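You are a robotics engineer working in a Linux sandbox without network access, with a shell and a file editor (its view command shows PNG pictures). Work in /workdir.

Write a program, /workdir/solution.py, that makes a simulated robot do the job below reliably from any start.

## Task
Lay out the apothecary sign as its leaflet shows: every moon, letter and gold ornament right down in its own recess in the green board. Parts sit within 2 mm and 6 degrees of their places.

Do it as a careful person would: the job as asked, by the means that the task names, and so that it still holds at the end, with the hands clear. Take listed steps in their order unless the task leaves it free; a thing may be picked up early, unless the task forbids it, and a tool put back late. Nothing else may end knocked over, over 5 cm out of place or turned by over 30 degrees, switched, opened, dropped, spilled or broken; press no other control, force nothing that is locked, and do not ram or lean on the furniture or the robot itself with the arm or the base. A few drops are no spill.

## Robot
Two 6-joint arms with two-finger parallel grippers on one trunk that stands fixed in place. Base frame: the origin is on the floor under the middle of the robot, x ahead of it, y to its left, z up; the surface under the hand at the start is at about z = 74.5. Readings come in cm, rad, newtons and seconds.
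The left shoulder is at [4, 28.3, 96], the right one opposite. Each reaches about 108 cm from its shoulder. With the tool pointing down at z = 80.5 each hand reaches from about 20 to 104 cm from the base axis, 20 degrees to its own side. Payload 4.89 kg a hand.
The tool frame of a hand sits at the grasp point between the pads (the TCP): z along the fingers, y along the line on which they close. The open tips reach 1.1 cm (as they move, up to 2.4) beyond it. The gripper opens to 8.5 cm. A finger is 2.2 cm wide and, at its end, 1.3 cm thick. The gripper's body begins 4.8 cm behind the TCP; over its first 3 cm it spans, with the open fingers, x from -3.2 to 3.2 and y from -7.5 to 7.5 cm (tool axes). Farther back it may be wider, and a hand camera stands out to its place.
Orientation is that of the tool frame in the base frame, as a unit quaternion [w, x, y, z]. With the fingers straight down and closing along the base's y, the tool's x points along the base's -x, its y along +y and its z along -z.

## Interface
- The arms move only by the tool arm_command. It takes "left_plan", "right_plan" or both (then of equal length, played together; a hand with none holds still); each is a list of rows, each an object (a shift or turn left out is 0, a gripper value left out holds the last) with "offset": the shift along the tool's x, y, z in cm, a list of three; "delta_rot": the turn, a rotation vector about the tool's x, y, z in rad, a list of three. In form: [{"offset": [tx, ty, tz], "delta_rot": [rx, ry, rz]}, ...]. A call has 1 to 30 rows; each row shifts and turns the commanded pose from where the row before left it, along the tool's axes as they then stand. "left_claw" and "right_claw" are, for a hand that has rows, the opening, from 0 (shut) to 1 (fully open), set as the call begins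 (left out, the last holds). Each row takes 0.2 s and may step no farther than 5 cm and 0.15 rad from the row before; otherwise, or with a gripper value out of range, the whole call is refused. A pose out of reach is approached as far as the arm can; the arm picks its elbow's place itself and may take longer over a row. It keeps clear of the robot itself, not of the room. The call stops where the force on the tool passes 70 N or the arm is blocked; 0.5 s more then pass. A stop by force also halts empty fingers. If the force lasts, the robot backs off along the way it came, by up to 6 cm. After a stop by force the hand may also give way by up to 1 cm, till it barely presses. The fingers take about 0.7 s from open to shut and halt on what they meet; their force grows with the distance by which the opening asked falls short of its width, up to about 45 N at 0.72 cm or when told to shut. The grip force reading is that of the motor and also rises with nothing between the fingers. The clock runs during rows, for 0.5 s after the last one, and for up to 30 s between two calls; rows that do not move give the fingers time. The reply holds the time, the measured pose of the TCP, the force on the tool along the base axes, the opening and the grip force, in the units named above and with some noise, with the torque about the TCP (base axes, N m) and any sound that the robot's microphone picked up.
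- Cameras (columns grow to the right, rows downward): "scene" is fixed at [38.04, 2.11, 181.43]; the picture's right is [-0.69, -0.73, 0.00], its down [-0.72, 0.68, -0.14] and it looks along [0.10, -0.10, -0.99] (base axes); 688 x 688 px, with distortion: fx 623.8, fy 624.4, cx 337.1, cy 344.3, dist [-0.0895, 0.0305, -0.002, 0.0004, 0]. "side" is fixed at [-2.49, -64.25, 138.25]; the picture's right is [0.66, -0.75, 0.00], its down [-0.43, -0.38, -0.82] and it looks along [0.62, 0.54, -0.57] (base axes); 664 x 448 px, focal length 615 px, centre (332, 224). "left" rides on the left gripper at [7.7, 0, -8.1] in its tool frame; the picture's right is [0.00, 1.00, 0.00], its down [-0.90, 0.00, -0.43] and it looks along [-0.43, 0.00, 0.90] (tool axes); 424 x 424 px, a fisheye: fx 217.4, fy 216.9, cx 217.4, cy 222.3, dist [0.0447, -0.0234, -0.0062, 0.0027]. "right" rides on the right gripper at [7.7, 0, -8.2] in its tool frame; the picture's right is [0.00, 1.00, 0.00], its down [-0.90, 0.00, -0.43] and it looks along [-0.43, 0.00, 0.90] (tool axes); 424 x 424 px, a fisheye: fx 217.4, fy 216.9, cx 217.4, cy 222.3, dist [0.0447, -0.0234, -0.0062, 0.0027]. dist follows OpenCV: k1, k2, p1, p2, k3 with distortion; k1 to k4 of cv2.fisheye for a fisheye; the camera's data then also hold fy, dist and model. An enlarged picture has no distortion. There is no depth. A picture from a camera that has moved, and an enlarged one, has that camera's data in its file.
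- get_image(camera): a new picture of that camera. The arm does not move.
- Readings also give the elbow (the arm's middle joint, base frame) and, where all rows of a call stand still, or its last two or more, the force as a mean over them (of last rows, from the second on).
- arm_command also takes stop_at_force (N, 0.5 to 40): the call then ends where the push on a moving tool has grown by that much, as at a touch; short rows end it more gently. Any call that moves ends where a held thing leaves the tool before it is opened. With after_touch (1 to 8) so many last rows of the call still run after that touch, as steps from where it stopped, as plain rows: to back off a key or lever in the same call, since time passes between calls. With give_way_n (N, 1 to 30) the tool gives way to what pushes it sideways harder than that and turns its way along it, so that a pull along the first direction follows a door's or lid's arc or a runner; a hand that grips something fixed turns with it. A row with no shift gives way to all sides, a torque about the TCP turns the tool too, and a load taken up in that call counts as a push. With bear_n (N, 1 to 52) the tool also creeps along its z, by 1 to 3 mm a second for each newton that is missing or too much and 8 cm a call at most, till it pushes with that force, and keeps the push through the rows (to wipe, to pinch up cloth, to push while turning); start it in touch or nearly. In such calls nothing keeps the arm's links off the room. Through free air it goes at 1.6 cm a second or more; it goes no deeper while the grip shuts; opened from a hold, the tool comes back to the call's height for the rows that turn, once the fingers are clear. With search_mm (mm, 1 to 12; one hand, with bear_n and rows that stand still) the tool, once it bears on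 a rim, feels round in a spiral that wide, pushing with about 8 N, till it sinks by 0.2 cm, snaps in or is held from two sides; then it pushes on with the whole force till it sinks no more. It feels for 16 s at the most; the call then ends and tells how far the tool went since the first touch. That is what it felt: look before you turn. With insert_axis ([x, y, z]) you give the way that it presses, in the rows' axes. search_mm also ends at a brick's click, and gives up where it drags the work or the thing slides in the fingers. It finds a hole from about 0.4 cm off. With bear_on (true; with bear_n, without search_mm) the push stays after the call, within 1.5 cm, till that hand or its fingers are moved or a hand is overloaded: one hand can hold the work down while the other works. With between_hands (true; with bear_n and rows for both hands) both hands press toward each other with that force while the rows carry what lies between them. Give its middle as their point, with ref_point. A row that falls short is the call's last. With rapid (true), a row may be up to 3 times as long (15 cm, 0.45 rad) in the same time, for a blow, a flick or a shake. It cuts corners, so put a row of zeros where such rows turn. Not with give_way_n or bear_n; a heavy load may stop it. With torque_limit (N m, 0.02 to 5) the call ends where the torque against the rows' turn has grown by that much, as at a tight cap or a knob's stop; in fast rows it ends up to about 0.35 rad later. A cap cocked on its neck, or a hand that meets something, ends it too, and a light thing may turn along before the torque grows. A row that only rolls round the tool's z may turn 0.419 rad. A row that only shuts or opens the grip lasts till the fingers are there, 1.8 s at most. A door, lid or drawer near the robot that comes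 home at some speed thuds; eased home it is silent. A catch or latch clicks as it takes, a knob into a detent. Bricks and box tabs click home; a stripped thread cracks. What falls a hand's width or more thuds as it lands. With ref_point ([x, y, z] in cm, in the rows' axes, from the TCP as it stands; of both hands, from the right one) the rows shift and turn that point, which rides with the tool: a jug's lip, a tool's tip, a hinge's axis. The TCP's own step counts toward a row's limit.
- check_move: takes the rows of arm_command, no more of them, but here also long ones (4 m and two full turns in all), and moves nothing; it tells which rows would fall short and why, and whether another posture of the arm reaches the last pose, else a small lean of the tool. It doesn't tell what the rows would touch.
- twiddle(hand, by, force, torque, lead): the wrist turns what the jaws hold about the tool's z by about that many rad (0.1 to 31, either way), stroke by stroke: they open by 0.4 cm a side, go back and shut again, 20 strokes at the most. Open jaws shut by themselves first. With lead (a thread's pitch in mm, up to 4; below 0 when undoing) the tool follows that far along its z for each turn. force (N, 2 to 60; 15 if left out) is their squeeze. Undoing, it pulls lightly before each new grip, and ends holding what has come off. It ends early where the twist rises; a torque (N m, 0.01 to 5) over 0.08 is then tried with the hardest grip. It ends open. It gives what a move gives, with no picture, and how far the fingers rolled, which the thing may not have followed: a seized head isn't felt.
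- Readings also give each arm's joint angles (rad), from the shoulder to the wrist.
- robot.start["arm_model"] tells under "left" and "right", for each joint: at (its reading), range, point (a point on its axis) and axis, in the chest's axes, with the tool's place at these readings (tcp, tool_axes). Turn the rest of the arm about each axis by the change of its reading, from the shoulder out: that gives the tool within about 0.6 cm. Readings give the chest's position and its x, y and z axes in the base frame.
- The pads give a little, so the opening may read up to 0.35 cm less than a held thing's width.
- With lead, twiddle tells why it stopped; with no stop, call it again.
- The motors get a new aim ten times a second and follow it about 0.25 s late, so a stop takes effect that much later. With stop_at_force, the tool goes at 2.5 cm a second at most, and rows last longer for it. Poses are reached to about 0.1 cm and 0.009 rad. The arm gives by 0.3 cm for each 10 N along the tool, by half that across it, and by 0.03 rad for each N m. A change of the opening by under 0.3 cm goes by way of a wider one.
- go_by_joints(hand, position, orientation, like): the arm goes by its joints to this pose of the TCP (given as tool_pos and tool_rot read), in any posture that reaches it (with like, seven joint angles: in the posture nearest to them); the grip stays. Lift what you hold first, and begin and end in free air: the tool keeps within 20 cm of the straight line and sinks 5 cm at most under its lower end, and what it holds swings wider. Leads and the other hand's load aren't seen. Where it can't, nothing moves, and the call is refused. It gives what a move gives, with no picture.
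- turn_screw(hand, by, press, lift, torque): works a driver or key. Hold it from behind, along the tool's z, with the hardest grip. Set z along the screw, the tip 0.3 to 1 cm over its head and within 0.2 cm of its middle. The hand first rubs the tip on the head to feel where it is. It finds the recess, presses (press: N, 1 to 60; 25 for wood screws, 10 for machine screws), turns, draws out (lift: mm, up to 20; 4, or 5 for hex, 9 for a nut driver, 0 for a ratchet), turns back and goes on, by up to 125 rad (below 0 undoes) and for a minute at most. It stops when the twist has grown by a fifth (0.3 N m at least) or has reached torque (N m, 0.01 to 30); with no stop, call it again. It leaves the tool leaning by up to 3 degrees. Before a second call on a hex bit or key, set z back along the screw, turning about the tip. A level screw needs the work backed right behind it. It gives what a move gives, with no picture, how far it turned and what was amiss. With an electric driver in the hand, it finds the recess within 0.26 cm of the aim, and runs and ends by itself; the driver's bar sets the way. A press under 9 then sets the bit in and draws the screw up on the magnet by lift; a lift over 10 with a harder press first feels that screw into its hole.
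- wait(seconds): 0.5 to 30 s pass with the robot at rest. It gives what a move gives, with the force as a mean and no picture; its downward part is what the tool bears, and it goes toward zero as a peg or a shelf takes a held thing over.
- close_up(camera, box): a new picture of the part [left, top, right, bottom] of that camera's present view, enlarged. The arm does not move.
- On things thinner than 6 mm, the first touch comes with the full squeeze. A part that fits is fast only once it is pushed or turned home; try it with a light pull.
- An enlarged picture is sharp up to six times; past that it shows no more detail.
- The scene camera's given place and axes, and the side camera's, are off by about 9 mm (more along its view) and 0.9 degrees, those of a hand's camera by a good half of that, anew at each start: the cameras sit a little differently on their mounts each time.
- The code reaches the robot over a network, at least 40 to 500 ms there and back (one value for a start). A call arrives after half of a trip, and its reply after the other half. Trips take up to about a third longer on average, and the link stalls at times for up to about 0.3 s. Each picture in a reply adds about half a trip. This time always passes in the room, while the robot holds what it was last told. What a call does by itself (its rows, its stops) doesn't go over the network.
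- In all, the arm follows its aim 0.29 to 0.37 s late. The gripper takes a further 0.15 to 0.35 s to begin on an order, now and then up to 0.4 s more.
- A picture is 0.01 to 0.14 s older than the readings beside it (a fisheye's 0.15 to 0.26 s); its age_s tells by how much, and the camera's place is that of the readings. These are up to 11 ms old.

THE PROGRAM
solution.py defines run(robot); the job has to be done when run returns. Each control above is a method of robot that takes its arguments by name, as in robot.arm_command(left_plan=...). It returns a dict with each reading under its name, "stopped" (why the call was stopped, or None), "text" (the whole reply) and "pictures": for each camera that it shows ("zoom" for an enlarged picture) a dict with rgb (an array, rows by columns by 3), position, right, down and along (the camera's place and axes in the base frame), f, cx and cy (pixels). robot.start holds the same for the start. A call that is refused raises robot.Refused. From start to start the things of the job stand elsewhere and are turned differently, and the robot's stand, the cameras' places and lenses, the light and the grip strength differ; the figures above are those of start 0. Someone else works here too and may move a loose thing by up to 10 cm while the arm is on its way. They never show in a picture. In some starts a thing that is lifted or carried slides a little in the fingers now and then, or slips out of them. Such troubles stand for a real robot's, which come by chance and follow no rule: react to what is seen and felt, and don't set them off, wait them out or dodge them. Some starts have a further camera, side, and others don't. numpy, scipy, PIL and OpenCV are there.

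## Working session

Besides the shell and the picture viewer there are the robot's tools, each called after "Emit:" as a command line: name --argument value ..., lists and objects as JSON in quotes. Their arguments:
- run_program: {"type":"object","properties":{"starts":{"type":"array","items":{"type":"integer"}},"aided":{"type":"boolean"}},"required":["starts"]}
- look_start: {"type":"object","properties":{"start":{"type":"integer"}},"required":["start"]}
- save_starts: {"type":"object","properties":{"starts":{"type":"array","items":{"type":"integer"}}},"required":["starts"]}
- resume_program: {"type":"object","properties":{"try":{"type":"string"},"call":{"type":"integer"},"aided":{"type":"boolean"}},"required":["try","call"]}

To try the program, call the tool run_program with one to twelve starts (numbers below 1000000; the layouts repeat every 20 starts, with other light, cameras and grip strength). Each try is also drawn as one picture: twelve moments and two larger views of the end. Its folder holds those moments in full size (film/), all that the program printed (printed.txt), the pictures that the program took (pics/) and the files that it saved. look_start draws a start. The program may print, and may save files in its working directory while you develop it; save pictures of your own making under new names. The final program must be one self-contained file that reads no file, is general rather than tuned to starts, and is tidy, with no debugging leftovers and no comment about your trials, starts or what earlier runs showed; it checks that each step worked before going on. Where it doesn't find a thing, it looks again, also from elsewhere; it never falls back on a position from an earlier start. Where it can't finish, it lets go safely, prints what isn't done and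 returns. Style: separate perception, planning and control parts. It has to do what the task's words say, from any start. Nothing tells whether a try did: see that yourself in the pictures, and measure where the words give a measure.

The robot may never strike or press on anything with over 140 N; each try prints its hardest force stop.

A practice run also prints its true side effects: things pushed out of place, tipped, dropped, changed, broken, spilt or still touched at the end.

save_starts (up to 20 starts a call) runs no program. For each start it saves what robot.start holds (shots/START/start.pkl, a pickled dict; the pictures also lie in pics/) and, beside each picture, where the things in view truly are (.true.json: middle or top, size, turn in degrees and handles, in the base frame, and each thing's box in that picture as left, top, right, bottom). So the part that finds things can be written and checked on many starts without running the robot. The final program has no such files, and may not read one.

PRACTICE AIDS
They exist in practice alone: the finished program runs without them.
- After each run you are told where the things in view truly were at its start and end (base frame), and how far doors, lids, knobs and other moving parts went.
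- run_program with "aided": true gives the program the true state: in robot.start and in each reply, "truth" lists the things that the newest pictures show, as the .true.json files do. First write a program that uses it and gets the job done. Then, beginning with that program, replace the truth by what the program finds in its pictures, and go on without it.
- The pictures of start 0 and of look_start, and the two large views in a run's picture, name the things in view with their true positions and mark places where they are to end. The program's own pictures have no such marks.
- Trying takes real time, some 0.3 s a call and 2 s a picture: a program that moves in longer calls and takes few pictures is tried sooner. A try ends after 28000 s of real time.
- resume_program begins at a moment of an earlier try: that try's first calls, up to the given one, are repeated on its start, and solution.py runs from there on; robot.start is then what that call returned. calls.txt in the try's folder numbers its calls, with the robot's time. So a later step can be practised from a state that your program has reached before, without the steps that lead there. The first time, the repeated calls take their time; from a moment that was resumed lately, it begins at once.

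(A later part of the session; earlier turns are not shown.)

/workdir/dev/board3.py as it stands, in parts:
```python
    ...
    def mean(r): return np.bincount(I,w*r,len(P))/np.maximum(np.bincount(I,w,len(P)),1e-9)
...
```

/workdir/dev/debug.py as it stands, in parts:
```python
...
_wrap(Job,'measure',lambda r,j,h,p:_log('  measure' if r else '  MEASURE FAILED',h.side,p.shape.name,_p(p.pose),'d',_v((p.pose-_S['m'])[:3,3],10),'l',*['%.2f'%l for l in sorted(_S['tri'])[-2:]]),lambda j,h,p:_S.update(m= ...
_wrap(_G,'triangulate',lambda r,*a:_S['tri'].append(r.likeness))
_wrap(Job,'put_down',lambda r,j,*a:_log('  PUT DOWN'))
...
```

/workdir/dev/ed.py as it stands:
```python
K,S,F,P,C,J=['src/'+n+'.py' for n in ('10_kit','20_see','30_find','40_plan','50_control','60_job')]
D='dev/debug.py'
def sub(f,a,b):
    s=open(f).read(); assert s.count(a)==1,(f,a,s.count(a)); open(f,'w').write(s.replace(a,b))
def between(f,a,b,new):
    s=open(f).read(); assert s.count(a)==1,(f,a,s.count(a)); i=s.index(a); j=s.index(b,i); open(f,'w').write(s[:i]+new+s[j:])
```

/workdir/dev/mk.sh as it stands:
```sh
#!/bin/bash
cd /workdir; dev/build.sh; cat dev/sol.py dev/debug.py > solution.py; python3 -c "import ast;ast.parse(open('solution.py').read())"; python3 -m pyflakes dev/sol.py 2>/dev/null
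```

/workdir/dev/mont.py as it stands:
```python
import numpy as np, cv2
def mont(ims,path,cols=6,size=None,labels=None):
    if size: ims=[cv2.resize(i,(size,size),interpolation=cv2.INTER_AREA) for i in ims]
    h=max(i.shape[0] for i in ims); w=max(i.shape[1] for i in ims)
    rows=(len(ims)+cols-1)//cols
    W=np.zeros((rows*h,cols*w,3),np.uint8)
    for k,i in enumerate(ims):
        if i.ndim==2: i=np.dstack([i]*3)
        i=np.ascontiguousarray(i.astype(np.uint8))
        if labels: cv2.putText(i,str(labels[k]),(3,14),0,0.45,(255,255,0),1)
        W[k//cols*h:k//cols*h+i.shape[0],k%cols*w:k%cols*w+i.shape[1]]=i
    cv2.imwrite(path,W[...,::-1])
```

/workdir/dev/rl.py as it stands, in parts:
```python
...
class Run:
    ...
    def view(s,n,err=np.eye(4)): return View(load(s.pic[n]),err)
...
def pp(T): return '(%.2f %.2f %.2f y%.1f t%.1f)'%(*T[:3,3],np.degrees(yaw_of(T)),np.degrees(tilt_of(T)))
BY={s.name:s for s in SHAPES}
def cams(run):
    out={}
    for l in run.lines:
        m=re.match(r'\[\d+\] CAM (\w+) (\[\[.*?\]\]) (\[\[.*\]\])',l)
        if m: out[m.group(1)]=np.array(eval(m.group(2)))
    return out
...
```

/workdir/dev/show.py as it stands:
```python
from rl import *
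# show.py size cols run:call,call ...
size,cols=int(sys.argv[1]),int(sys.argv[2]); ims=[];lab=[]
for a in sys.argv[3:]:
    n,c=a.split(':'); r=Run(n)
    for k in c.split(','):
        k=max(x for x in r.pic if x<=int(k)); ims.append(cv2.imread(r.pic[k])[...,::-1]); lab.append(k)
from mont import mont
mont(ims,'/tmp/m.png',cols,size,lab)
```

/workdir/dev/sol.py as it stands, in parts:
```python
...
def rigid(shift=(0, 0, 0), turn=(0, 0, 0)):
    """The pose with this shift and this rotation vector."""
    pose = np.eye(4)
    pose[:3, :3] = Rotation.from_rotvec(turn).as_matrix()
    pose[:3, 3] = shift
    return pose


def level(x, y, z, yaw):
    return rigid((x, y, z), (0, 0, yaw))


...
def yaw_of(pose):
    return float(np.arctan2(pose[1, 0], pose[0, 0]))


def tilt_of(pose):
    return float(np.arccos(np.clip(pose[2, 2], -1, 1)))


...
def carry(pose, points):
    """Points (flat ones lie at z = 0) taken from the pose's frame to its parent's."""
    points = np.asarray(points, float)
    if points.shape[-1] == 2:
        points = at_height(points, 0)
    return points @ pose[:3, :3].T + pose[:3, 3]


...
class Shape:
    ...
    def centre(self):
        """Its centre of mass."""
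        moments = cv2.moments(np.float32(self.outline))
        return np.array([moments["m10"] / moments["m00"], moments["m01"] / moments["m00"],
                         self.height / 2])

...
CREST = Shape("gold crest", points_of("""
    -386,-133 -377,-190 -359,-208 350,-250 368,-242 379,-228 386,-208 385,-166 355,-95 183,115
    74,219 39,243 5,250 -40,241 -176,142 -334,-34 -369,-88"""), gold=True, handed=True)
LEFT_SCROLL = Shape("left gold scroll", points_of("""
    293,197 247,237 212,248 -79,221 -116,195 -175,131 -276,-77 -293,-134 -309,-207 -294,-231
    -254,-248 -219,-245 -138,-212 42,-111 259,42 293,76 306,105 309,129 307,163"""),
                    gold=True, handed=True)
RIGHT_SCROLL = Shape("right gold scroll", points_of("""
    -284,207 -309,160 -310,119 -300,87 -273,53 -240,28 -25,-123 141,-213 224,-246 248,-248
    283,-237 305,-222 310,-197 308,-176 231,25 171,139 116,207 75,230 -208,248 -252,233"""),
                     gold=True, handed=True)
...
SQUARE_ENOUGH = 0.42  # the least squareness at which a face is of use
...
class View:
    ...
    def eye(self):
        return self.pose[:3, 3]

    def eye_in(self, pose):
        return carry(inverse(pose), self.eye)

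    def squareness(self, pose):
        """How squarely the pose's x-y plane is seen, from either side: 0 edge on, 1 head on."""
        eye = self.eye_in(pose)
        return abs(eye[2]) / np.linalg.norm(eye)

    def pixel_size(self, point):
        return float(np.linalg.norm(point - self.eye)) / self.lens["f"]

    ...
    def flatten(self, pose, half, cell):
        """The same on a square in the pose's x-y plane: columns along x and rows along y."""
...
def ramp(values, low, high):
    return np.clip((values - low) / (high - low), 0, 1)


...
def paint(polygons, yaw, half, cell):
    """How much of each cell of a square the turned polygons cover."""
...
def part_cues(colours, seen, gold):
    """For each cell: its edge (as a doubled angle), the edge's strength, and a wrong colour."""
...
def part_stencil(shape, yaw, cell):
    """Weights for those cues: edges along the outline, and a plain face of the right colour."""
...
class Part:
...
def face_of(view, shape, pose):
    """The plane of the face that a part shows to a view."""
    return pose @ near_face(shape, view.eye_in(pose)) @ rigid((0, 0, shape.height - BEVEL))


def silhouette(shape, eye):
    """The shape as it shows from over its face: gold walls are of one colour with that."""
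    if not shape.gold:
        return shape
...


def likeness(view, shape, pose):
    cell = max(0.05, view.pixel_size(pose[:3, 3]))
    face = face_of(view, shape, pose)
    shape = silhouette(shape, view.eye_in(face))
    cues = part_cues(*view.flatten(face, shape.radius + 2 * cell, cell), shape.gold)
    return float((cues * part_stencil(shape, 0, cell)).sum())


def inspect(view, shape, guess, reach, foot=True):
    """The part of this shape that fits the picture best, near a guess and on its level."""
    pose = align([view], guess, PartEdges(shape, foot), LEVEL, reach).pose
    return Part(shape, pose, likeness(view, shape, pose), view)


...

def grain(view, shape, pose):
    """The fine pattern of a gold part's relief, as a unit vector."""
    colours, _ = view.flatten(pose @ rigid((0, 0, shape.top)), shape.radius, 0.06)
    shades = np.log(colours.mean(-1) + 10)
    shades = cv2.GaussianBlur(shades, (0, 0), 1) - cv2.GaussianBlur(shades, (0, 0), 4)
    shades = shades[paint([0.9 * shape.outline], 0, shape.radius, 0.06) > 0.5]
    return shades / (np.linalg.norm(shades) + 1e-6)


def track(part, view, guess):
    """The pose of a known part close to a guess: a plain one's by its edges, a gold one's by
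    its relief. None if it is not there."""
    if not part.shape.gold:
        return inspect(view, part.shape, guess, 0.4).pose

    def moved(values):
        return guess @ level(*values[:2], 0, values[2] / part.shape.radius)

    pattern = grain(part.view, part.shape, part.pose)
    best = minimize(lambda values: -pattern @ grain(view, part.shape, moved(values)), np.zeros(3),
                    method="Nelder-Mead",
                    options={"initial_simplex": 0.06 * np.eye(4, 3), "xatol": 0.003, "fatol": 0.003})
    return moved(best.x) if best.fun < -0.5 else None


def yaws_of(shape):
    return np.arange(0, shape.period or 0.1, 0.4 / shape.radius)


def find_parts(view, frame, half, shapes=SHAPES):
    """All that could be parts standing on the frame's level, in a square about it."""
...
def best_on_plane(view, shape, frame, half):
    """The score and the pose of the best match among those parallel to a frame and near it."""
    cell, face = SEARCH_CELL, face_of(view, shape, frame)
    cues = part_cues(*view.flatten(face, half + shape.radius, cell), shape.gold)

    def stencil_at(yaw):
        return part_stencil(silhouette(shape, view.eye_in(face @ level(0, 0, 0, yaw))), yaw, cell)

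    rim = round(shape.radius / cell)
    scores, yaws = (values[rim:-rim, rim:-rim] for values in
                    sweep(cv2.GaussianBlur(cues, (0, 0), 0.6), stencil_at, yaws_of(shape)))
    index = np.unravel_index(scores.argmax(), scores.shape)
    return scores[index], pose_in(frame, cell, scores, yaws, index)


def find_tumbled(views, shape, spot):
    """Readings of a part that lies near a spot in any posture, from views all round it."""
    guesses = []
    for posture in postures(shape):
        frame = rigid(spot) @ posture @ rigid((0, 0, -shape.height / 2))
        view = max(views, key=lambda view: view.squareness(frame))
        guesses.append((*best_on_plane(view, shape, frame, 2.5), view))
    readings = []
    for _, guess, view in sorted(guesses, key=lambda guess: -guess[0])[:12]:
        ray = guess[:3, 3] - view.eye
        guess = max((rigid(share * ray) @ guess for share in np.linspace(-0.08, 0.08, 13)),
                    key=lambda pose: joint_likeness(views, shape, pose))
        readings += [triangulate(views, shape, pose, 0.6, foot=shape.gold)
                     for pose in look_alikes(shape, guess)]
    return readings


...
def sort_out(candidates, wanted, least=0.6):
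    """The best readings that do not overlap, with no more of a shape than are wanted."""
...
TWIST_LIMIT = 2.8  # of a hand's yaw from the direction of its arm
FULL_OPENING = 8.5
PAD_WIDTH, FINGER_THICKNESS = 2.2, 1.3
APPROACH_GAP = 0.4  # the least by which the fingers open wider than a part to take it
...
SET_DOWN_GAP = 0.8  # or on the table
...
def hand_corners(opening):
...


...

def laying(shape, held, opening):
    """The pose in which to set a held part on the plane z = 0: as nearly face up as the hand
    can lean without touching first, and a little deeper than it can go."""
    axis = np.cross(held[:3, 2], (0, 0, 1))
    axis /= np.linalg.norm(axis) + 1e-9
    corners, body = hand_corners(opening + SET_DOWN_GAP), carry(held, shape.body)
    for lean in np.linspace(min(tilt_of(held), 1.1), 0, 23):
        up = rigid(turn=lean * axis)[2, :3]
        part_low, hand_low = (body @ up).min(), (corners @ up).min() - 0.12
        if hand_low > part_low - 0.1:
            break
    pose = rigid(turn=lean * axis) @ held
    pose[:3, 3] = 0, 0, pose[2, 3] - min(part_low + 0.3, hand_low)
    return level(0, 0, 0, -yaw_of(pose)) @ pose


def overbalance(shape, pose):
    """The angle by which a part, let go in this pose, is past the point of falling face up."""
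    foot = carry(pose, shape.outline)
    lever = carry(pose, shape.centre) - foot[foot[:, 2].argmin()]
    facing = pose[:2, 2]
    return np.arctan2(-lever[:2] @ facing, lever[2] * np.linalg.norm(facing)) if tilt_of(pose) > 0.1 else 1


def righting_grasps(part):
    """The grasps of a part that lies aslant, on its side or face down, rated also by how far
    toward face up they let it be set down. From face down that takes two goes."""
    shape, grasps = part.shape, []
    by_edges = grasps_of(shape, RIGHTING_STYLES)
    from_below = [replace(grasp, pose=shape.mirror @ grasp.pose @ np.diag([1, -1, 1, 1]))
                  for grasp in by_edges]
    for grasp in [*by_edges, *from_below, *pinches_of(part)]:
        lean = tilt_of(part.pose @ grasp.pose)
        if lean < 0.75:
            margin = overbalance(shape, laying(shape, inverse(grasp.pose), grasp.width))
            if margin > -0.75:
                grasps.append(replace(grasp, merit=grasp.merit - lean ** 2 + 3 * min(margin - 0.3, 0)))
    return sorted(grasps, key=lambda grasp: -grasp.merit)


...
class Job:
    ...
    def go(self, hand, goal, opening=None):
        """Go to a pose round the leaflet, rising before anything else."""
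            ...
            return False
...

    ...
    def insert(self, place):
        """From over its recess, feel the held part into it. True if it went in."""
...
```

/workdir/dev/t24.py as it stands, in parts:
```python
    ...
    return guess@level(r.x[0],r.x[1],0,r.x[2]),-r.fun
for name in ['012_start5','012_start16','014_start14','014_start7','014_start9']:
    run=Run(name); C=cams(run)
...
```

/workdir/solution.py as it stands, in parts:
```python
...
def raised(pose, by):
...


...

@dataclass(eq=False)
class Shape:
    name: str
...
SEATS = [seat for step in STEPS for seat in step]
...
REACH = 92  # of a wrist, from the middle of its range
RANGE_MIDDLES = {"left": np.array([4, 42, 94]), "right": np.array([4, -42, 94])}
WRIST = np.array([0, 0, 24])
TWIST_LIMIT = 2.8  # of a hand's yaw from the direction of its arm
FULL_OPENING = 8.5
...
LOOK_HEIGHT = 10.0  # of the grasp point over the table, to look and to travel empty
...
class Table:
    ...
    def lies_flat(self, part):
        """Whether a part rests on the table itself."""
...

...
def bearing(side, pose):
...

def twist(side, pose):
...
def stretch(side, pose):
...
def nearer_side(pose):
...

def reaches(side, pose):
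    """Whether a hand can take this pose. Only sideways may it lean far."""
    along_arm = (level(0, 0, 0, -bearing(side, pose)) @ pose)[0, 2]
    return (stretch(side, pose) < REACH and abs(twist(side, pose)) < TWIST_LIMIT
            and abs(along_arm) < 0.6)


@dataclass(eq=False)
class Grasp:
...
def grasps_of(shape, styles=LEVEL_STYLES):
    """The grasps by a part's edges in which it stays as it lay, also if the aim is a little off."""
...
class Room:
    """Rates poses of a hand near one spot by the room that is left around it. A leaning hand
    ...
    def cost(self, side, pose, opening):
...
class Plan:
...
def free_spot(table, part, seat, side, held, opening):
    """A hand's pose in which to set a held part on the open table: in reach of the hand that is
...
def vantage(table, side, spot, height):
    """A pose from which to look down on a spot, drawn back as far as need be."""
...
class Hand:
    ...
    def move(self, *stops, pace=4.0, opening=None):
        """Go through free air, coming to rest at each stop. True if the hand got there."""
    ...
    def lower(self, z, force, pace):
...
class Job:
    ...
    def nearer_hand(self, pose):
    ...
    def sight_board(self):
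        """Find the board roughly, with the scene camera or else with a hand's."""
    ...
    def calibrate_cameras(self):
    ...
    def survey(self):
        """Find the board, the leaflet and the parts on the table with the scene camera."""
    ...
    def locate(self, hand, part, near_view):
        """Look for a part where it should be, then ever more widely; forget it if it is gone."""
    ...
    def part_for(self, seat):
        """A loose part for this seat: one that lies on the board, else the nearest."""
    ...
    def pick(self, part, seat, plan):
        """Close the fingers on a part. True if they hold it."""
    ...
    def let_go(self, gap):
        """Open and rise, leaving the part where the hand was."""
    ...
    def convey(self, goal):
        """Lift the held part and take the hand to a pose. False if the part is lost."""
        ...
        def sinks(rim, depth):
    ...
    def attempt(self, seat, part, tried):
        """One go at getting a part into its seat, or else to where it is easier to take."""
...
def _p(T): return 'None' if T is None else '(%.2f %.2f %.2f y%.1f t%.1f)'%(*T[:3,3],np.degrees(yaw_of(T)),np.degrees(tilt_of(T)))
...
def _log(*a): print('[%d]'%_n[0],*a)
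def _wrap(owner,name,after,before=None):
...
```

```bash
cd /workdir && python3 - <<'E'
import sys
sys.path.insert(0,'dev')
from ed import *
between(P,'def laying(','def righting_grasps','''def laying(shape, held, opening):
    """The pose in which to set a held part on the plane z = 0: as nearly face up as the hand
    can lean without touching first, and a little deeper than the part can go."""
    toward = level(0, 0, 0, np.arctan2(held[1, 2], held[0, 2]))
    leans = np.linspace(0, min(tilt_of(held), LEAN_LIMIT), 23)
    ups = carry(toward, np.c_[np.sin(leans), 0 * leans, np.cos(leans)])
    part_low = (carry(held, shape.body) @ ups.T).min(0)
    hand_low = (hand_corners(opening + SET_DOWN_GAP) @ ups.T).min(0) - 0.12
    best = np.argmax(leans * (hand_low > part_low - 0.1))
    pose = rigid(turn=-leans[best] * toward[:3, 1]) @ held
    pose[:3, 3] = 0, 0, pose[2, 3] - min(part_low[best] + 0.3, hand_low[best])
    return level(0, 0, 0, -yaw_of(pose)) @ pose


def overbalance(shape, pose):
    """The angle by which a part, let go in this pose, is past the point of falling face up."""
    uphill = np.arctan2(pose[2, 1], pose[2, 0])
    lever = ((shape.centre[:2] - shape.outline) @ [np.cos(uphill), np.sin(uphill)]).max()
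    return np.arctan2(lever, shape.height / 2) - tilt_of(pose)


''')
sub(P,'''FULL_OPENING = 8.5
''','''LEAN_LIMIT = 1.1
FULL_OPENING = 8.5
''')
E
dev/mk.sh; timeout 500 python3 dev/t25.py
```

```text
thin crescent      90  90 0.8s 0.0s left w3.62 m-0.45 s-5.24 pick (62.94 24.79 77.54 y-67.1 t35.6) put (59.39 25.93 77.20 y-30.0 t42.1) rest 12 over 29 low -0.30
thin crescent     -90  90 0.3s 0.0s left w1.30 m-2.24 s-6.85 pick (62.25 26.40 77.35 y22.9 t0.0) put (58.04 23.94 77.49 y30.0 t14.3) rest 76 over -32 low 0.07
thick crescent     90  90 0.7s 0.0s left w4.28 m-0.40 s-5.15 pick (62.92 24.83 77.67 y-67.1 t35.6) put (59.57 25.83 77.20 y-30.0 t42.1) rest 12 over 45 low -0.28
half moon         -90  90 0.9s 0.0s left w1.30 m-0.30 s-4.91 pick (62.25 26.40 78.34 y22.9 t0.0) put (60.90 24.63 77.85 y60.0 t40.1) rest 50 over 5 low -0.00
half moon          90  90 0.3s 0.0s left w1.30 m0.25 s-4.37 pick (62.25 26.40 78.34 y22.9 t0.0) put (59.30 26.21 77.85 y30.0 t43.0) rest 47 over 16 low 0.10
full moon           0  90 1.7s 0.0s left w1.30 m0.52 s-4.10 pick (62.25 26.40 80.04 y22.9 t0.0) put (60.89 26.92 78.21 y30.0 t51.6) rest 38 over 35 low -0.24
letter E           90  90 0.9s 0.0s left w3.30 m0.37 s-4.44 pick (62.94 24.77 77.46 y-67.1 t35.6) put (60.00 25.58 77.20 y-30.0 t42.1) rest 12 over 46 low -0.30
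letter A            0  90 0.8s 0.0s left w1.30 m0.52 s-4.09 pick (62.25 26.40 78.94 y22.9 t0.0) put (60.22 26.34 77.85 y30.0 t45.8) rest 44 over 22 low -0.21
letter I           90  90 1.1s 0.0s left w3.30 m0.30 s-4.51 pick (62.94 24.77 77.51 y-67.1 t35.6) put (59.62 25.80 77.21 y-30.0 t42.1) rest 12 over 40 low -0.30
letter S            0 180 6.5s 0.0s left w3.26 m-1.46 s-6.11 pick (61.16 26.13 77.28 y44.9 t34.4) put (56.53 25.56 76.73 y107.7 t63.0) rest 83 over -16 low -0.30
letter R            0 180 3.2s 0.0s left w3.30 m-1.35 s-6.29 pick (60.88 26.53 77.28 y22.9 t34.4) put (57.19 25.41 76.61 y120.0 t63.0) rest 83 over -16 low -0.19
letter F            0 180 2.0s 0.0s left w2.13 m-1.20 s-6.42 pick (62.09 26.32 77.35 y112.9 t34.4) put (57.03 25.32 76.67 y120.0 t63.0) rest 83 over -10 low 0.08
gold crest          0 180 0.6s 0.0s left w4.80 m-0.47 s-5.04 pick (61.07 26.42 77.34 y26.9 t34.4) put (54.28 27.36 79.07 y121.5 t63.0) rest 83 over -1 low -0.30
left gold scroll    0 180 1.1s 0.0s left w3.43 m-0.61 s-5.13 pick (61.00 26.67 77.50 y-13.1 t34.4) put (56.94 26.76 78.39 y109.9 t63.0) rest 83 over -2 low -0.30
gold crest          0  90 0.1s 0.0s left w1.31 m0.52 s-4.10 pick (62.25 26.45 80.63 y22.9 t0.0) put (59.71 27.27 78.39 y30.0 t54.4) rest 36 over 38 low -0.16
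letter S            0  30 12.6s 0.0s left w2.40 m0.00 s-4.58 pick (61.62 27.33 78.87 y-55.5 t8.6) put (60.77 27.16 77.17 y-76.0 t34.4) rest 0 over 68 low -0.17
letter R           40  50 1.2s 0.1s left w2.40 m0.48 s-4.05 pick (61.18 25.58 78.77 y-44.7 t31.7) put (59.78 25.59 77.37 y-30.0 t42.1) rest 12 over 58 low -0.30
```

```bash
cd /workdir && python3 - <<'E'
import sys
sys.path.insert(0,'dev')
from ed import *
between(P,'def reaches(','@dataclass(eq=False)\nclass Grasp','''def reaches(side, pose):
    """Whether a hand can take this pose. As it leans outward, the joint before its wrist sinks."""
    inward, _, up = (level(0, 0, 0, -bearing(side, pose @ rigid(WRIST))) @ pose)[:3, 2]
    joint_height = WRIST[2] * up + WRIST_OFFSET * min(inward, 0) / np.hypot(inward, up)
    return stretch(side, pose) < REACH and abs(twist(side, pose)) < TWIST_LIMIT and joint_height > 9


''')
sub(P,'WRIST = np.array([0, 0, 24])\n','WRIST, WRIST_OFFSET = np.array([0, 0, 24]), 10  # its place, and its distance from the joint before\n')
E
dev/mk.sh; timeout 500 python3 dev/t25.py | grep 180
cat > dev/tumble.py <<'E'

# ---- tumbles parts on purpose, then lets the program right them
_LIMIT=1200
_rng=np.random.default_rng(SEED)
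def _tru(k):
    k=k.lower().replace('left ','')
    return [(x['centre'],x['yaw'],x['tilt']) for x in _S.get('truth') or [] if x['name'].endswith(k) or k in x['name'] and 'letter' not in k and k!='crescent']
_wrap(Job,'locate',lambda r,j,h,p,v:_log('  TRUTH',_tru(p.shape.name),'found',r and _p(p.pose@rigid((0,0,.65)))))
def _tumble(j,seat,roll,height):
    t=j.table; part=j.part_for(seat); h=j.nearer_hand(part.pose)
    if not j.locate(h,part,vantage(t,h.side,part.pose,LOOK_HEIGHT)): return
    room=Room(t,part.pose,part,True)
    gs=[g for g in grasps_of(part.shape,((0.86,0,-0.6,0),))]
    g=max(gs,key=lambda g:g.merit-room.cost(h.side,part.pose@g.pose,g.width+.8)+_rng.uniform(0,.3))
    if not j.pick(part,seat,Plan(h.side,g,g.width+.9,None,0)): return
    held=j.hold.pose
    # pretend that the part is upside down, so that it is turned as far as the hand can
    goal=free_spot(t,part,seat,h.side,held@rigid((0,0,1.3),(np.pi,0,0)),g.width)
    if j.convey(raised(goal,5)):
        goal=goal@rigid(turn=(0,roll,0)); h.move(raised(goal,height+4)); h.move(raised(goal,height),pace=1); j.let_go(.8)
    _log('TUMBLED',part.shape.name)
def _do(j):
    j.sight_board(); j.calibrate_cameras(); j.survey(); t=j.table
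    for i,roll,height in CASES:
        seat=SEATS[i]; _tumble(j,seat,roll,height); tried=[]
        for k in range(5):
            part=j.part_for(seat)
            if part is None: _log('GONE'); break
            if j.locate(j.nearer_hand(part.pose),part,vantage(t,nearer_side(part.pose),part.pose,LOOK_HEIGHT)):
                if t.lies_flat(part): _log('RIGHTED',part.shape.name,k); break
                _loc=Job.locate; Job.locate=lambda *a:True
                j.attempt(seat,part,tried); Job.locate=_loc
Job.do=_do
E
cat > dev/mktumble.sh <<'E'
#!/bin/bash
cd /workdir; dev/mk.sh; sed "s/SEED/$1/; s/CASES/$2/" dev/tumble.py >> solution.py
E
chmod +x dev/mktumble.sh; dev/mktumble.sh 1 '[(5,0,.4),(10,.3,3),(15,.3,1.5),(14,.3,1.5),(6,.3,3)]'; python3 -c "import solution"
```

```text
letter S            0 180 5.6s 0.1s left w3.26 m-1.46 s-6.11 pick (61.16 26.13 77.28 y44.9 t34.4) put (56.53 25.56 76.73 y107.7 t63.0) rest 83 over -16 low -0.30
letter R            0 180 3.2s 0.0s left w3.30 m-1.35 s-6.29 pick (60.88 26.53 77.28 y22.9 t34.4) put (58.00 25.62 76.61 y90.0 t63.0) rest 83 over -16 low -0.19
letter F            0 180 2.0s 0.0s left w2.13 m-1.20 s-6.42 pick (62.09 26.32 77.35 y112.9 t34.4) put (57.81 25.63 76.67 y90.0 t63.0) rest 83 over -10 low 0.08
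gold crest          0 180 0.6s 0.0s left w4.80 m-0.47 s-5.04 pick (61.07 26.42 77.34 y26.9 t34.4) put (55.06 27.54 79.07 y91.5 t63.0) rest 83 over -1 low -0.30
left gold scroll    0 180 1.0s 0.0s left w3.43 m-0.61 s-5.13 pick (61.00 26.67 77.50 y-13.1 t34.4) put (56.94 26.76 78.39 y109.9 t63.0) rest 83 over -2 low -0.30
```

```bash
cd /workdir && dev/mktumble.sh 1 '[(5,0,.4),(10,.15,4),(15,.15,2),(14,.15,2),(6,.15,4)]'; python3 -c "import solution"
```

```text
(no output)
```

Emit:
run_program --starts '[0]' --aided true

```text
start 0: the program ran to its end; ended at 597 s after 226 calls; force stops 0; side effects: none; picture: runs/017_start0/film.png
truly, at the start (base frame, cm): recessed sign board middle [61.2, -7.5, 75.2], turned -90.0 degrees; full moon middle [46.1, 30.1, 75.1], turned 55.0 degrees; gibbous moon middle [44.1, -37.6, 75.1], turned 88.0 degrees; half moon middle [56.3, -47.7, 75.1], turned -46.0 degrees; thick crescent moon middle [47.0, 14.4, 75.1], turned -65.0 degrees; crescent moon middle [58.6, -32.5, 75.1], turned 25.0 degrees; thin crescent moon middle [54.1, 19.8, 75.1], turned -30.0 degrees; sign letter a middle [70.6, 20.7, 75.1], turned 7.0 degrees; sign letter f middle [60.2, 14.0, 75.1], turned -81.0 degrees; sign letter a middle [54.0, -40.8, 75.1], turned 32.0 degrees; sign letter e middle [55.8, 29.9, 75.1], turned -9.0 degrees; sign letter r middle [46.3, 22.9, 75.1], turned -178.0 degrees; sign letter i middle [63.0, -41.2, 75.1], turned 57.0 degrees; sign letter e middle [51.9, -29.1, 75.1], turned -154.0 degrees; sign letter s middle [50.0, -35.0, 75.1], turned -64.0 degrees; gold scroll middle [72.9, -36.6, 75.2], turned -162.0 degrees
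truly, at the end (base frame, cm): recessed sign board middle [61.2, -7.5, 75.2], turned -90.0 degrees; full moon middle [46.1, 30.1, 75.1], turned 55.0 degrees; gibbous moon middle [44.1, -37.6, 75.1], turned 88.0 degrees; half moon middle [56.3, -47.7, 75.1], turned -46.0 degrees; thick crescent moon middle [49.5, 16.2, 75.5], turned 156.0 degrees; crescent moon middle [58.4, -32.4, 75.1], turned 20.0 degrees; thin crescent moon middle [54.1, 19.8, 75.1], turned -30.0 degrees; sign letter a middle [70.6, 20.7, 75.1], turned 7.0 degrees; sign letter f middle [60.2, 14.0, 75.1], turned -81.0 degrees; sign letter a middle [54.0, -40.8, 75.1], turned 32.0 degrees; sign letter e middle [55.8, 29.9, 75.1], turned -9.0 degrees; sign letter r middle [52.6, 22.7, 75.1], turned 70.0 degrees; sign letter i middle [63.0, -41.2, 75.1], turned 57.0 degrees; sign letter e middle [51.9, -29.1, 75.1], turned -154.0 degrees; sign letter s middle [60.3, -35.5, 75.1], turned -39.0 degrees; gold scroll middle [44.9, -32.6, 75.2], turned -88.0 degrees
s.
Not done: the letter E is not in its recess.
Not done: the letter F is not in its recess.
Not done: the letter A is not in its recess.
Not done: the gold crest is not in its recess.
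Not done: the left gold scroll is not in its recess.
Not done: the right gold scroll is not in its recess.
cpu 190
...................................................................................................
...................................................................................................
...................................................................................................
...................................................................................................
...................................................................................................
...................................................................................................
...................................................................................................
...................................................................................................
...................................................................................................
...................................................................................................
...................................................................................................
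...................................................................................................
...................................................................................................
...................................................................................................
...................................................................................................
...................................................................................................
...................................................................................................
...................................................................................................
...................................................................................................
...................................................................................................
...................................................................................................
...................................................................................................
```

```bash
cd /workdir; grep -v -e '^\.\.\.' -e CAM -e 'Not done' -e find_board -e leaflet runs/017_start0/printed.txt | cut -c1-230
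```

```text
[16] mount [-7.67 -0.01  8.19] [-0.03 -0.08  0.  ]
[16] calib [-0.2   0.16 -1.27] [-0.13 -0.17  0.22] (61.18 -7.57 75.68 y-90.4 t0.0) 0.014
[31] mount [-7.7   0.01  8.13] [-0.02 -0.05  0.  ]
[31] calib [ 0.03 -0.08  0.57] [-0.18 -0.13 -0.14] (61.19 -7.54 75.57 y-90.2 t0.0) 0.021
[43] SURVEY 17 []
[45]   TRUTH [([47.0, 14.4, 75.1], -65.0, 0)] found (46.96 14.37 75.18 y-65.5 t0.0)
[45] PLAN thick crescent (46.96 14.37 74.53 y-65.5 t0.0) left g(-0.13 -0.82 2.87 y88.0 t34.4) w1.72 o2.62 m0.77 s0.00 ASIDE
[49]   free_spot (48.01 14.44 76.97 y-89.8 t63.0)
[55] TUMBLED thick crescent
[62]   changes [49.6 16.2]
logfail triangulate TypeError("<lambda>() got an unexpected keyword argument 'foot'")
logfail triangulate TypeError("<lambda>() got an unexpected keyword argument 'foot'")
logfail triangulate TypeError("<lambda>() got an unexpected keyword argument 'foot'")
logfail triangulate TypeError("<lambda>() got an unexpected keyword argument 'foot'")
logfail triangulate TypeError("<lambda>() got an unexpected keyword argument 'foot'")
logfail triangulate TypeError("<lambda>() got an unexpected keyword argument 'foot'")
logfail triangulate TypeError("<lambda>() got an unexpected keyword argument 'foot'")
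logfail triangulate TypeError("<lambda>() got an unexpected keyword argument 'foot'")
logfail triangulate TypeError("<lambda>() got an unexpected keyword argument 'foot'")
logfail triangulate TypeError("<lambda>() got an unexpected keyword argument 'foot'")
logfail triangulate TypeError("<lambda>() got an unexpected keyword argument 'foot'")
logfail triangulate TypeError("<lambda>() got an unexpected keyword argument 'foot'")
[74]   tumbled thick crescent 6 [49.56 16.18 75.83] (49.33 15.75 75.13 y60.4 t14.1) 0.27 (49.32 15.75 75.14 y60.6 t13.8) 0.26 (49.99 17.24 76.29 y177.6 t93.7) 0.14
[74]   EXAMINE False left thick crescent [49.56 16.18 75.93] (47.92 17.33 74.53 y-180.0 t0.0)
[74]   LOCATE False left thick crescent (47.92 17.33 74.53 y-180.0 t0.0) -> (47.92 17.33 74.53 y-180.0 t0.0)
[74]   TRUTH [([49.5, 16.2, 75.5], 156.0, 90)] found False
[84] SURVEY 16 []
[109]   changes [49.6 16.1]
logfail triangulate TypeError("<lambda>() got an unexpected keyword argument 'foot'")
logfail triangulate TypeError("<lambda>() got an unexpected keyword argument 'foot'")
logfail triangulate TypeError("<lambda>() got an unexpected keyword argument 'foot'")
logfail triangulate TypeError("<lambda>() got an unexpected keyword argument 'foot'")
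logfail triangulate TypeError("<lambda>() got an unexpected keyword argument 'foot'")
logfail triangulate TypeError("<lambda>() got an unexpected keyword argument 'foot'")
logfail triangulate TypeError("<lambda>() got an unexpected keyword argument 'foot'")
logfail triangulate TypeError("<lambda>() got an unexpected keyword argument 'foot'")
logfail triangulate TypeError("<lambda>() got an unexpected keyword argument 'foot'")
logfail triangulate TypeError("<lambda>() got an unexpected keyword argument 'foot'")
logfail triangulate TypeError("<lambda>() got an unexpected keyword argument 'foot'")
logfail triangulate TypeError("<lambda>() got an unexpected keyword argument 'foot'")
[121]   tumbled thick crescent 6 [49.62 16.14 75.83] (49.30 15.75 75.13 y60.6 t13.7) 0.25 (50.03 17.19 76.32 y-179.4 t94.6) 0.12 (50.24 16.88 76.42 y145.9 t93.3) 0.10
[121]   EXAMINE False left thick crescent [49.62 16.14 75.93] (61.24 -7.53 75.63 y-90.2 t0.0)
[121] GONE
[123]   TRUTH [([46.3, 22.9, 75.1], -178.0, 0)] found (46.35 22.80 75.18 y-178.8 t0.0)
[123] PLAN letter R (46.35 22.80 74.53 y-178.8 t0.0) left g(1.21 -0.00 2.78 y180.0 t34.4) w3.30 o4.20 m0.72 s0.00 ASIDE
[127]   free_spot (47.82 19.42 76.65 y-93.7 t63.0)
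[133] TUMBLED letter R
[135]   LOCATE True left letter R (47.97 22.47 74.53 y-91.6 t0.0) -> (52.55 22.64 74.53 y70.2 t0.0)
[135]   TRUTH [([52.6, 22.7, 75.1], 70.0, 0)] found (52.55 22.64 75.18 y70.2 t0.0)
[135] RIGHTED letter R 0
[138]   TRUTH [([72.9, -36.6, 75.2], -162.0, 0)] found (72.80 -36.70 75.18 y-162.1 t0.0)
[138] PLAN left gold scroll (72.80 -36.70 74.53 y-162.1 t0.0) right g(0.56 1.05 2.77 y-146.0 t34.4) w3.43 o4.33 m0.70 s0.00 ASIDE
[142]   free_spot (44.66 -31.64 77.20 y-80.1 t63.0)
[149] TUMBLED left gold scroll
[156]   changes
[156]   LOCATE False right left gold scroll (44.68 -28.62 74.53 y-11.4 t0.0) -> (44.68 -28.62 74.53 y-11.4 t0.0)
[156]   TRUTH [([44.9, -32.6, 75.2], -88.0, 180)] found False
[165] SURVEY 15 []
[190]   changes
[190] GONE
[192]   TRUTH [] found (78.44 24.94 75.18 y-53.7 t0.0)
[192] PLAN gold crest (78.44 24.94 74.53 y-53.7 t0.0) left g(-1.08 0.17 2.61 y-4.0 t34.4) w4.80 o5.70 m0.85 s0.00 ASIDE
[196]   free_spot (62.84 24.56 78.86 y88.3 t63.0)
[203] TUMBLED gold crest
[207]   LOCATE True left gold crest (62.87 21.70 74.53 y-105.7 t0.0) -> (63.82 24.91 74.53 y-160.0 t0.0)
[207]   TRUTH [] found (63.82 24.91 75.18 y-160.0 t0.0)
[207] RIGHTED gold crest 0
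[210]   TRUTH [([50.0, -35.0, 75.1], -64.0, 0)] found (50.02 -35.00 75.18 y-65.1 t0.0)
[210] PLAN letter S (50.02 -35.00 74.53 y-65.1 t0.0) right g(-1.10 0.51 2.78 y-24.0 t34.4) w3.25 o4.15 m0.72 s0.00 ASIDE
[214]   free_spot (67.50 -32.36 76.89 y103.5 t63.0)
[221] TUMBLED letter S
[225]   LOCATE True right letter S (68.25 -35.24 74.53 y-134.4 t0.0) -> (60.33 -35.47 74.53 y-39.3 t0.0)
[225]   TRUTH [([60.3, -35.5, 75.1], -39.0, 0)] found (60.33 -35.47 75.18 y-39.3 t0.0)
[225] RIGHTED letter S 0
cpu 190
```

```bash
cd /workdir && python3 dev/show.py 420 4 017_start0:64,66,68,70,72,74,151,156,205,207,155,138
```

```text
(no output)
```

View /tmp/m.png

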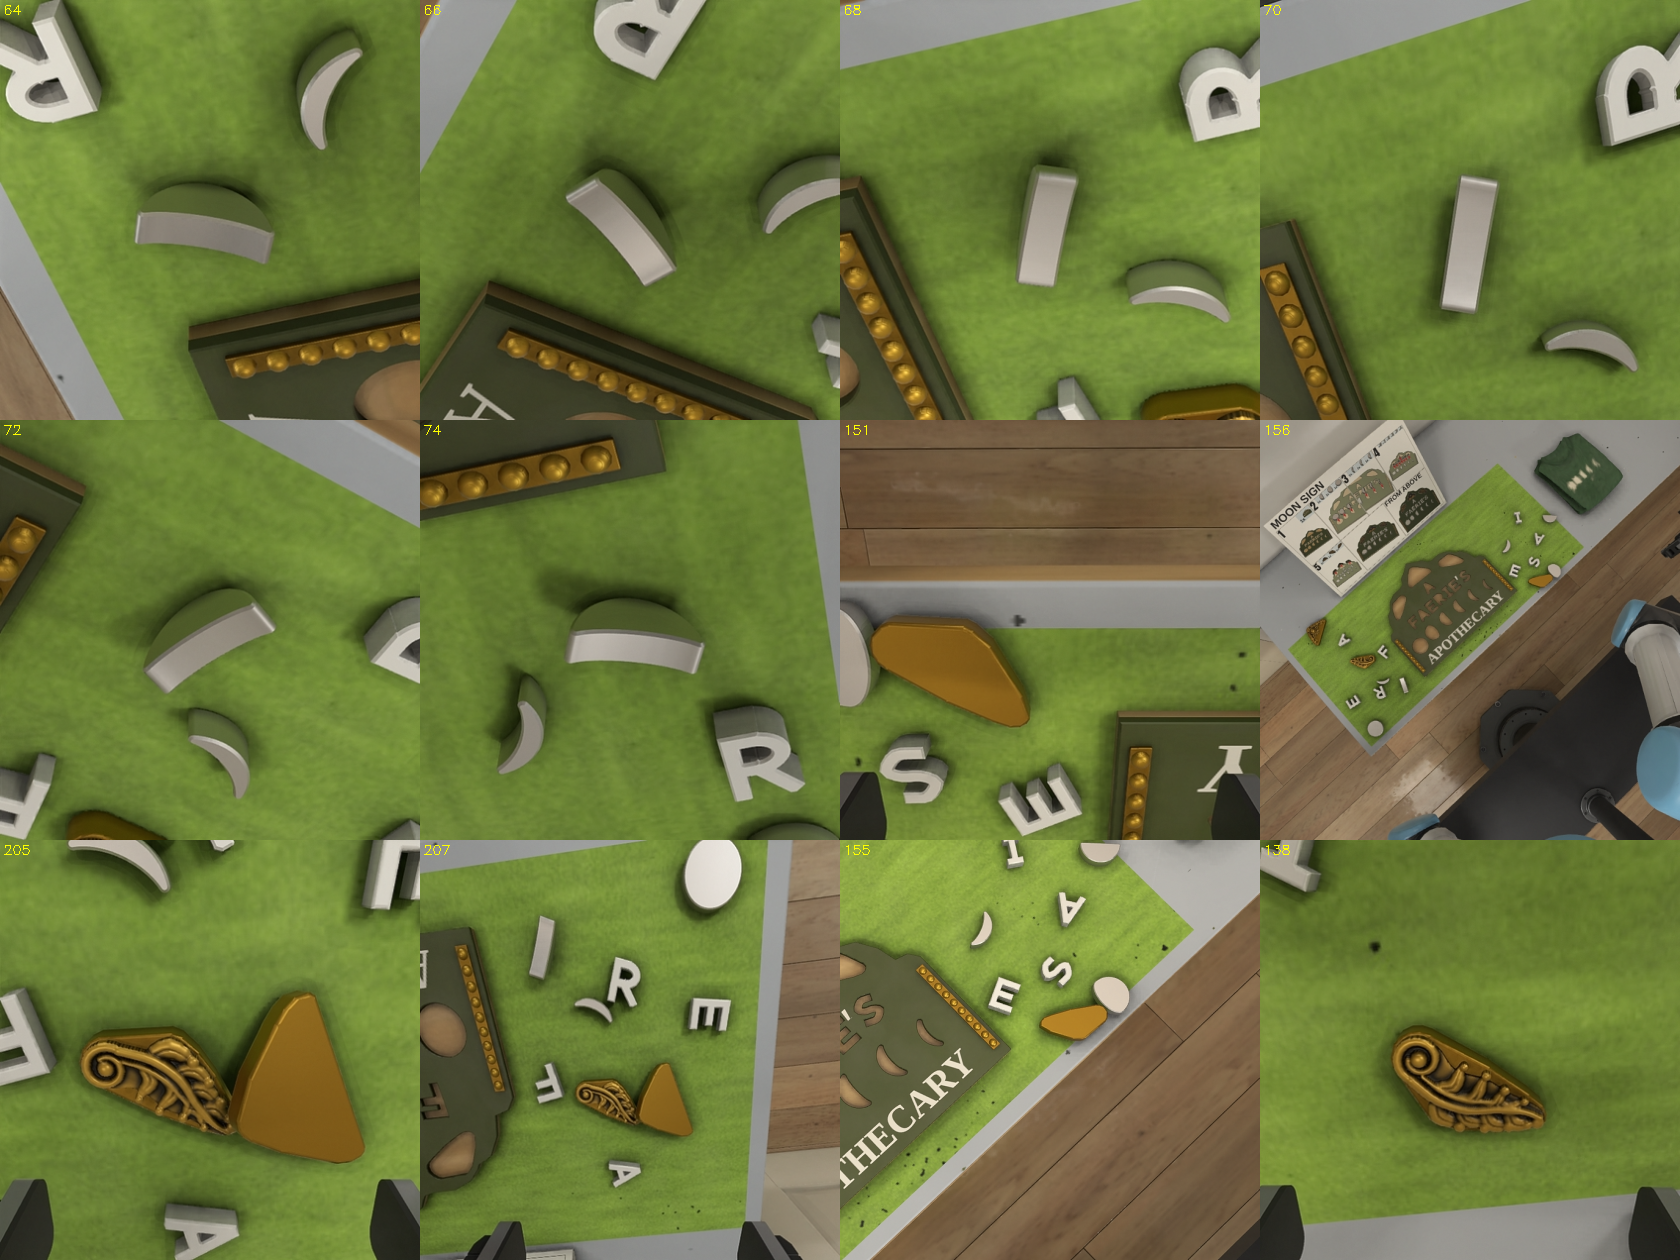

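```bash
cd /workdir && python3 - <<'E'
import sys
sys.path.insert(0,'dev')
from ed import *
sub(D,"lambda r,*a:_S['tri'].append(r.likeness)","lambda r,*a,**k:_S['tri'].append(r.likeness)")
E
cat > dev/t26.py <<'E'
from rl import *
def rough(view,shape,pose):
    out=[]
    face=face_of(view,shape,pose)
    colours,_=view.flatten(face,shape.radius,0.1)
    sh=np.log(colours.mean(-1)+10)
    band=cv2.GaussianBlur(sh,(0,0),0.8)-cv2.GaussianBlur(sh,(0,0),2.5)
    core=cv2.erode(np.uint8(paint([shape.outline],0,shape.radius,0.1)>0.5),np.ones((13,13)))>0
    return np.abs(band[core]).mean()
r=Run('017_start0'); C=cams(r)
for n,cam,xy in ((151,'right',(44.9,-32.6)),(153,'right',(44.9,-32.6)),(155,'scene',(44.9,-32.6)),(205,'left',(63.8,24.9)),(207,'left',(63.8,24.9)),(138,'right',(72.8,-36.7)),(192,'left',(78.4,24.9))):
    v=r.view(n,C[cam]); ps=sort_out(find_parts(v,level(*xy,74.53,0),8,[CREST,LEFT_SCROLL,RIGHT_SCROLL]),[CREST,LEFT_SCROLL,RIGHT_SCROLL],0.4)
    print(n,[(p.shape.name,round(p.likeness,2),round(float(rough(v,p.shape,p.pose)),4)) for p in ps])
import glob
for name in ['017_start0','015_start5','014_start7','014_start9','014_start14','013_start16']:
    r=Run(name); C=cams(r)
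    if 'scene' not in C: continue
    n0=[int(l[1:l.index(']')]) for l in r.lines if 'SURVEY' in l][0]; out=[]
    for k,(x,y) in enumerate(product((45,79),(-45,-15,15,45))):
        v=r.view(n0-7+k,C['scene']); ps=sort_out(find_parts(v,level(x,y,74.5,0),17,[CREST,LEFT_SCROLL,RIGHT_SCROLL]),[CREST,LEFT_SCROLL,RIGHT_SCROLL],0.6)
        out+=[(p.shape.name[:7],round(p.likeness,2),round(float(rough(v,p.shape,p.pose)),3)) for p in ps]
    print(name,out)
E
timeout 550 python3 dev/t26.py
```

```text
151 [('right gold scroll', 0.82, 0.004)]
153 [('right gold scroll', 0.91, 0.0017)]
155 [('right gold scroll', 0.85, 0.0013)]
205 [('right gold scroll', 0.7, 0.2121)]
207 [('gold crest', 0.9, 0.0013)]
138 [('left gold scroll', 0.83, 0.2119)]
192 [('gold crest', 0.81, 0.1646)]
017_start0 [('right g', 0.94, 0.202), ('left go', 0.9, 0.2), ('right g', 0.94, 0.207), ('gold cr', 0.89, 0.145)]
015_start5 [('left go', 0.89, 0.161), ('left go', 0.89, 0.164), ('right g', 0.92, 0.183), ('gold cr', 0.79, 0.123)]
014_start7 [('left go', 0.91, 0.198), ('left go', 0.91, 0.198), ('right g', 0.93, 0.21), ('gold cr', 0.86, 0.151)]
014_start9 [('left go', 0.92, 0.227), ('gold cr', 0.89, 0.169), ('gold cr', 0.89, 0.173), ('right g', 0.81, 0.216)]
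014_start14 [('left go', 0.94, 0.217), ('right g', 0.95, 0.211), ('gold cr', 0.91, 0.162), ('right g', 0.95, 0.216)]
```

```bash
cd /workdir && python3 - <<'E'
import sys
sys.path.insert(0,'dev')
from ed import *
between(F,'def likeness(','def inspect(','''def face_cues(view, shape, face, half, cell):
    cues = part_cues(*view.flatten(face, half, cell), shape.gold)
    if face[2, 2] < 0.7 and not shape.gold:  # a steep face mirrors the colour of the table
        cues[..., 3] = 0
    return cues


def grain(view, shape, plane):
    """The fine pattern of light and shade within a part's outline on a plane."""
    colours, _ = view.flatten(plane, shape.radius, 0.06)
    shades = np.log(colours.mean(-1) + 10)
    shades = cv2.GaussianBlur(shades, (0, 0), 1) - cv2.GaussianBlur(shades, (0, 0), 4)
    return shades[paint([0.9 * shape.outline], 0, shape.radius, 0.06) > 0.5]


def likeness(view, shape, pose):
    cell = max(0.05, view.pixel_size(pose[:3, 3]))
    face = face_of(view, shape, pose)
    seen = silhouette(shape, view.eye_in(face))
    cues = face_cues(view, shape, face, seen.radius + 2 * cell, cell)
    score = float((cues * part_stencil(seen, 0, cell)).sum())
    if shape.gold:  # it has a relief on top and none underneath
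        rough = ramp(np.median(np.abs(grain(view, shape, face))), 0.02, 0.05)
        score -= 0.5 * abs(rough - (view.eye_in(pose)[2] > 0))
    return score


''')
s=open(F).read(); i=s.index('def grain(view, shape, pose)'); j=s.index('def track('); open(F,'w').write(s[:i]+s[j:])
between(F,'    def moved(values):','def yaws_of','''    def moved(values):
        return guess @ level(*values[:2], 0, values[2] / part.shape.radius)

    def pattern(view, pose):
        shades = grain(view, part.shape, pose @ rigid((0, 0, part.shape.top)))
        return shades / (np.linalg.norm(shades) + 1e-6)

    known = pattern(part.view, part.pose)
    best = minimize(lambda values: -known @ pattern(view, moved(values)), np.zeros(3),
                    method="Nelder-Mead",
                    options={"initial_simplex": 0.06 * np.eye(4, 3), "xatol": 0.003, "fatol": 0.003})
    return moved(best.x) if best.fun < -0.5 else None


''')
sub(F,'cues = part_cues(*view.flatten(face, half + shape.radius, cell), shape.gold)','cues = face_cues(view, shape, face, half + shape.radius, cell)')
sub(F,'0.6, foot=shape.gold)','0.6, foot=True)')
E
dev/mk.sh; sed -i 's/    return np.abs(band\[core\]).mean()/    return np.median(np.abs(grain(view,shape,face)))/; s/LEFT_SCROLL,RIGHT_SCROLL\],0.4)/LEFT_SCROLL,RIGHT_SCROLL],0.2)/; s/,.013_start16.//' dev/t26.py; timeout 550 python3 dev/t26.py
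cat > dev/t27.py <<'E'
# reruns every EXAMINE of the given runs
from rl import *
for name in sys.argv[1:]:
    name,_,only=name.partition(':')
    r=Run(name); C=cams(r)
    for k,l in enumerate(r.lines):
        m=re.match(r'\[(\d+)\]   tumbled (.*?) (\d) \[(.*?)\]',l)
        if not m or only and m.group(1) not in only.split(','): continue
        n,sh,c,spot=int(m.group(1)),BY[m.group(2)],int(m.group(3)),np.array(m.group(4).split(),float)
        side='left' if spot[1]>0 else 'right'
        views=[r.view(x,C[side]) for x in sorted(x for x in r.pic if x<=n)[-c:]]
        t0=time.time(); rs=sorted(find_tumbled(views,sh,spot),key=lambda p:-p.likeness)
        tr=[x for x in r.lines[k:k+6] if 'TRUTH' in x][:1]
        print(name,n,sh.name,'%.0fs'%(time.time()-t0),tr and tr[0].split('found')[0][-40:])
        for p in rs[:4]: print('    ',pp(p.pose@rigid((0,0,.65))),'%.2f'%p.likeness,['%.2f'%likeness(v,sh,p.pose) for v in views if v.squareness(p.pose)>SQUARE_ENOUGH])
E
timeout 500 python3 dev/t27.py 017_start0
```

```text
151 [('right gold scroll', np.float32(0.32), 0.0061)]
153 [('right gold scroll', np.float32(0.41), 0.004)]
155 [('right gold scroll', np.float32(0.35), 0.0036)]
205 [('right gold scroll', np.float32(0.7), 0.2001)]
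207 [('right gold scroll', np.float32(0.82), 0.1565)]
138 [('left gold scroll', np.float32(0.83), 0.1956)]
192 [('gold crest', np.float32(0.81), 0.1578)]
017_start0 [('right g', np.float32(0.94), 0.179), ('left go', np.float32(0.9), 0.179), ('right g', np.float32(0.94), 0.183), ('gold cr', np.float32(0.89), 0.132)]
015_start5 [('left go', np.float32(0.89), 0.152), ('left go', np.float32(0.89), 0.156), ('right g', np.float32(0.92), 0.168), ('gold cr', np.float32(0.79), 0.118)]
014_start7 [('left go', np.float32(0.91), 0.178), ('left go', np.float32(0.91), 0.178), ('right g', np.float32(0.93), 0.191), ('gold cr', np.float32(0.86), 0.137)]
014_start9 [('left go', np.float32(0.92), 0.195), ('gold cr', np.float32(0.89), 0.147), ('gold cr', np.float32(0.89), 0.145), ('right g', np.float32(0.81), 0.214)]
014_start14 [('left go', np.float32(0.94), 0.191), ('right g', np.float32(0.95), 0.191), ('gold cr', np.float32(0.91), 0.139), ('right g', np.float32(0.95), 0.194)]
017_start0 74 thick crescent 7s TRUTH [([49.5, 16.2, 75.5], 156.0, 90)] 
     (49.48 16.09 75.49 y154.7 t90.0) 0.58 ['0.39', '0.68', '0.66']
     (49.48 16.09 75.49 y154.6 t90.0) 0.58 ['0.39', '0.68', '0.66']
     (49.48 16.09 75.49 y154.6 t90.0) 0.58 ['0.39', '0.68', '0.66']
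     (49.48 16.09 75.48 y148.9 t89.5) 0.55 ['0.33', '0.67', '0.65']
017_start0 121 thick crescent 8s TRUTH [([46.3, 22.9, 75.1], -178.0, 0)] 
     (49.47 16.06 75.50 y155.8 t90.0) 0.57 ['0.38', '0.67', '0.66']
     (49.47 16.07 75.50 y154.1 t90.1) 0.57 ['0.38', '0.67', '0.66']
     (49.48 16.07 75.50 y155.1 t90.0) 0.57 ['0.37', '0.67', '0.67']
     (49.48 16.07 75.50 y155.1 t90.0) 0.57 ['0.37', '0.67', '0.67']
```

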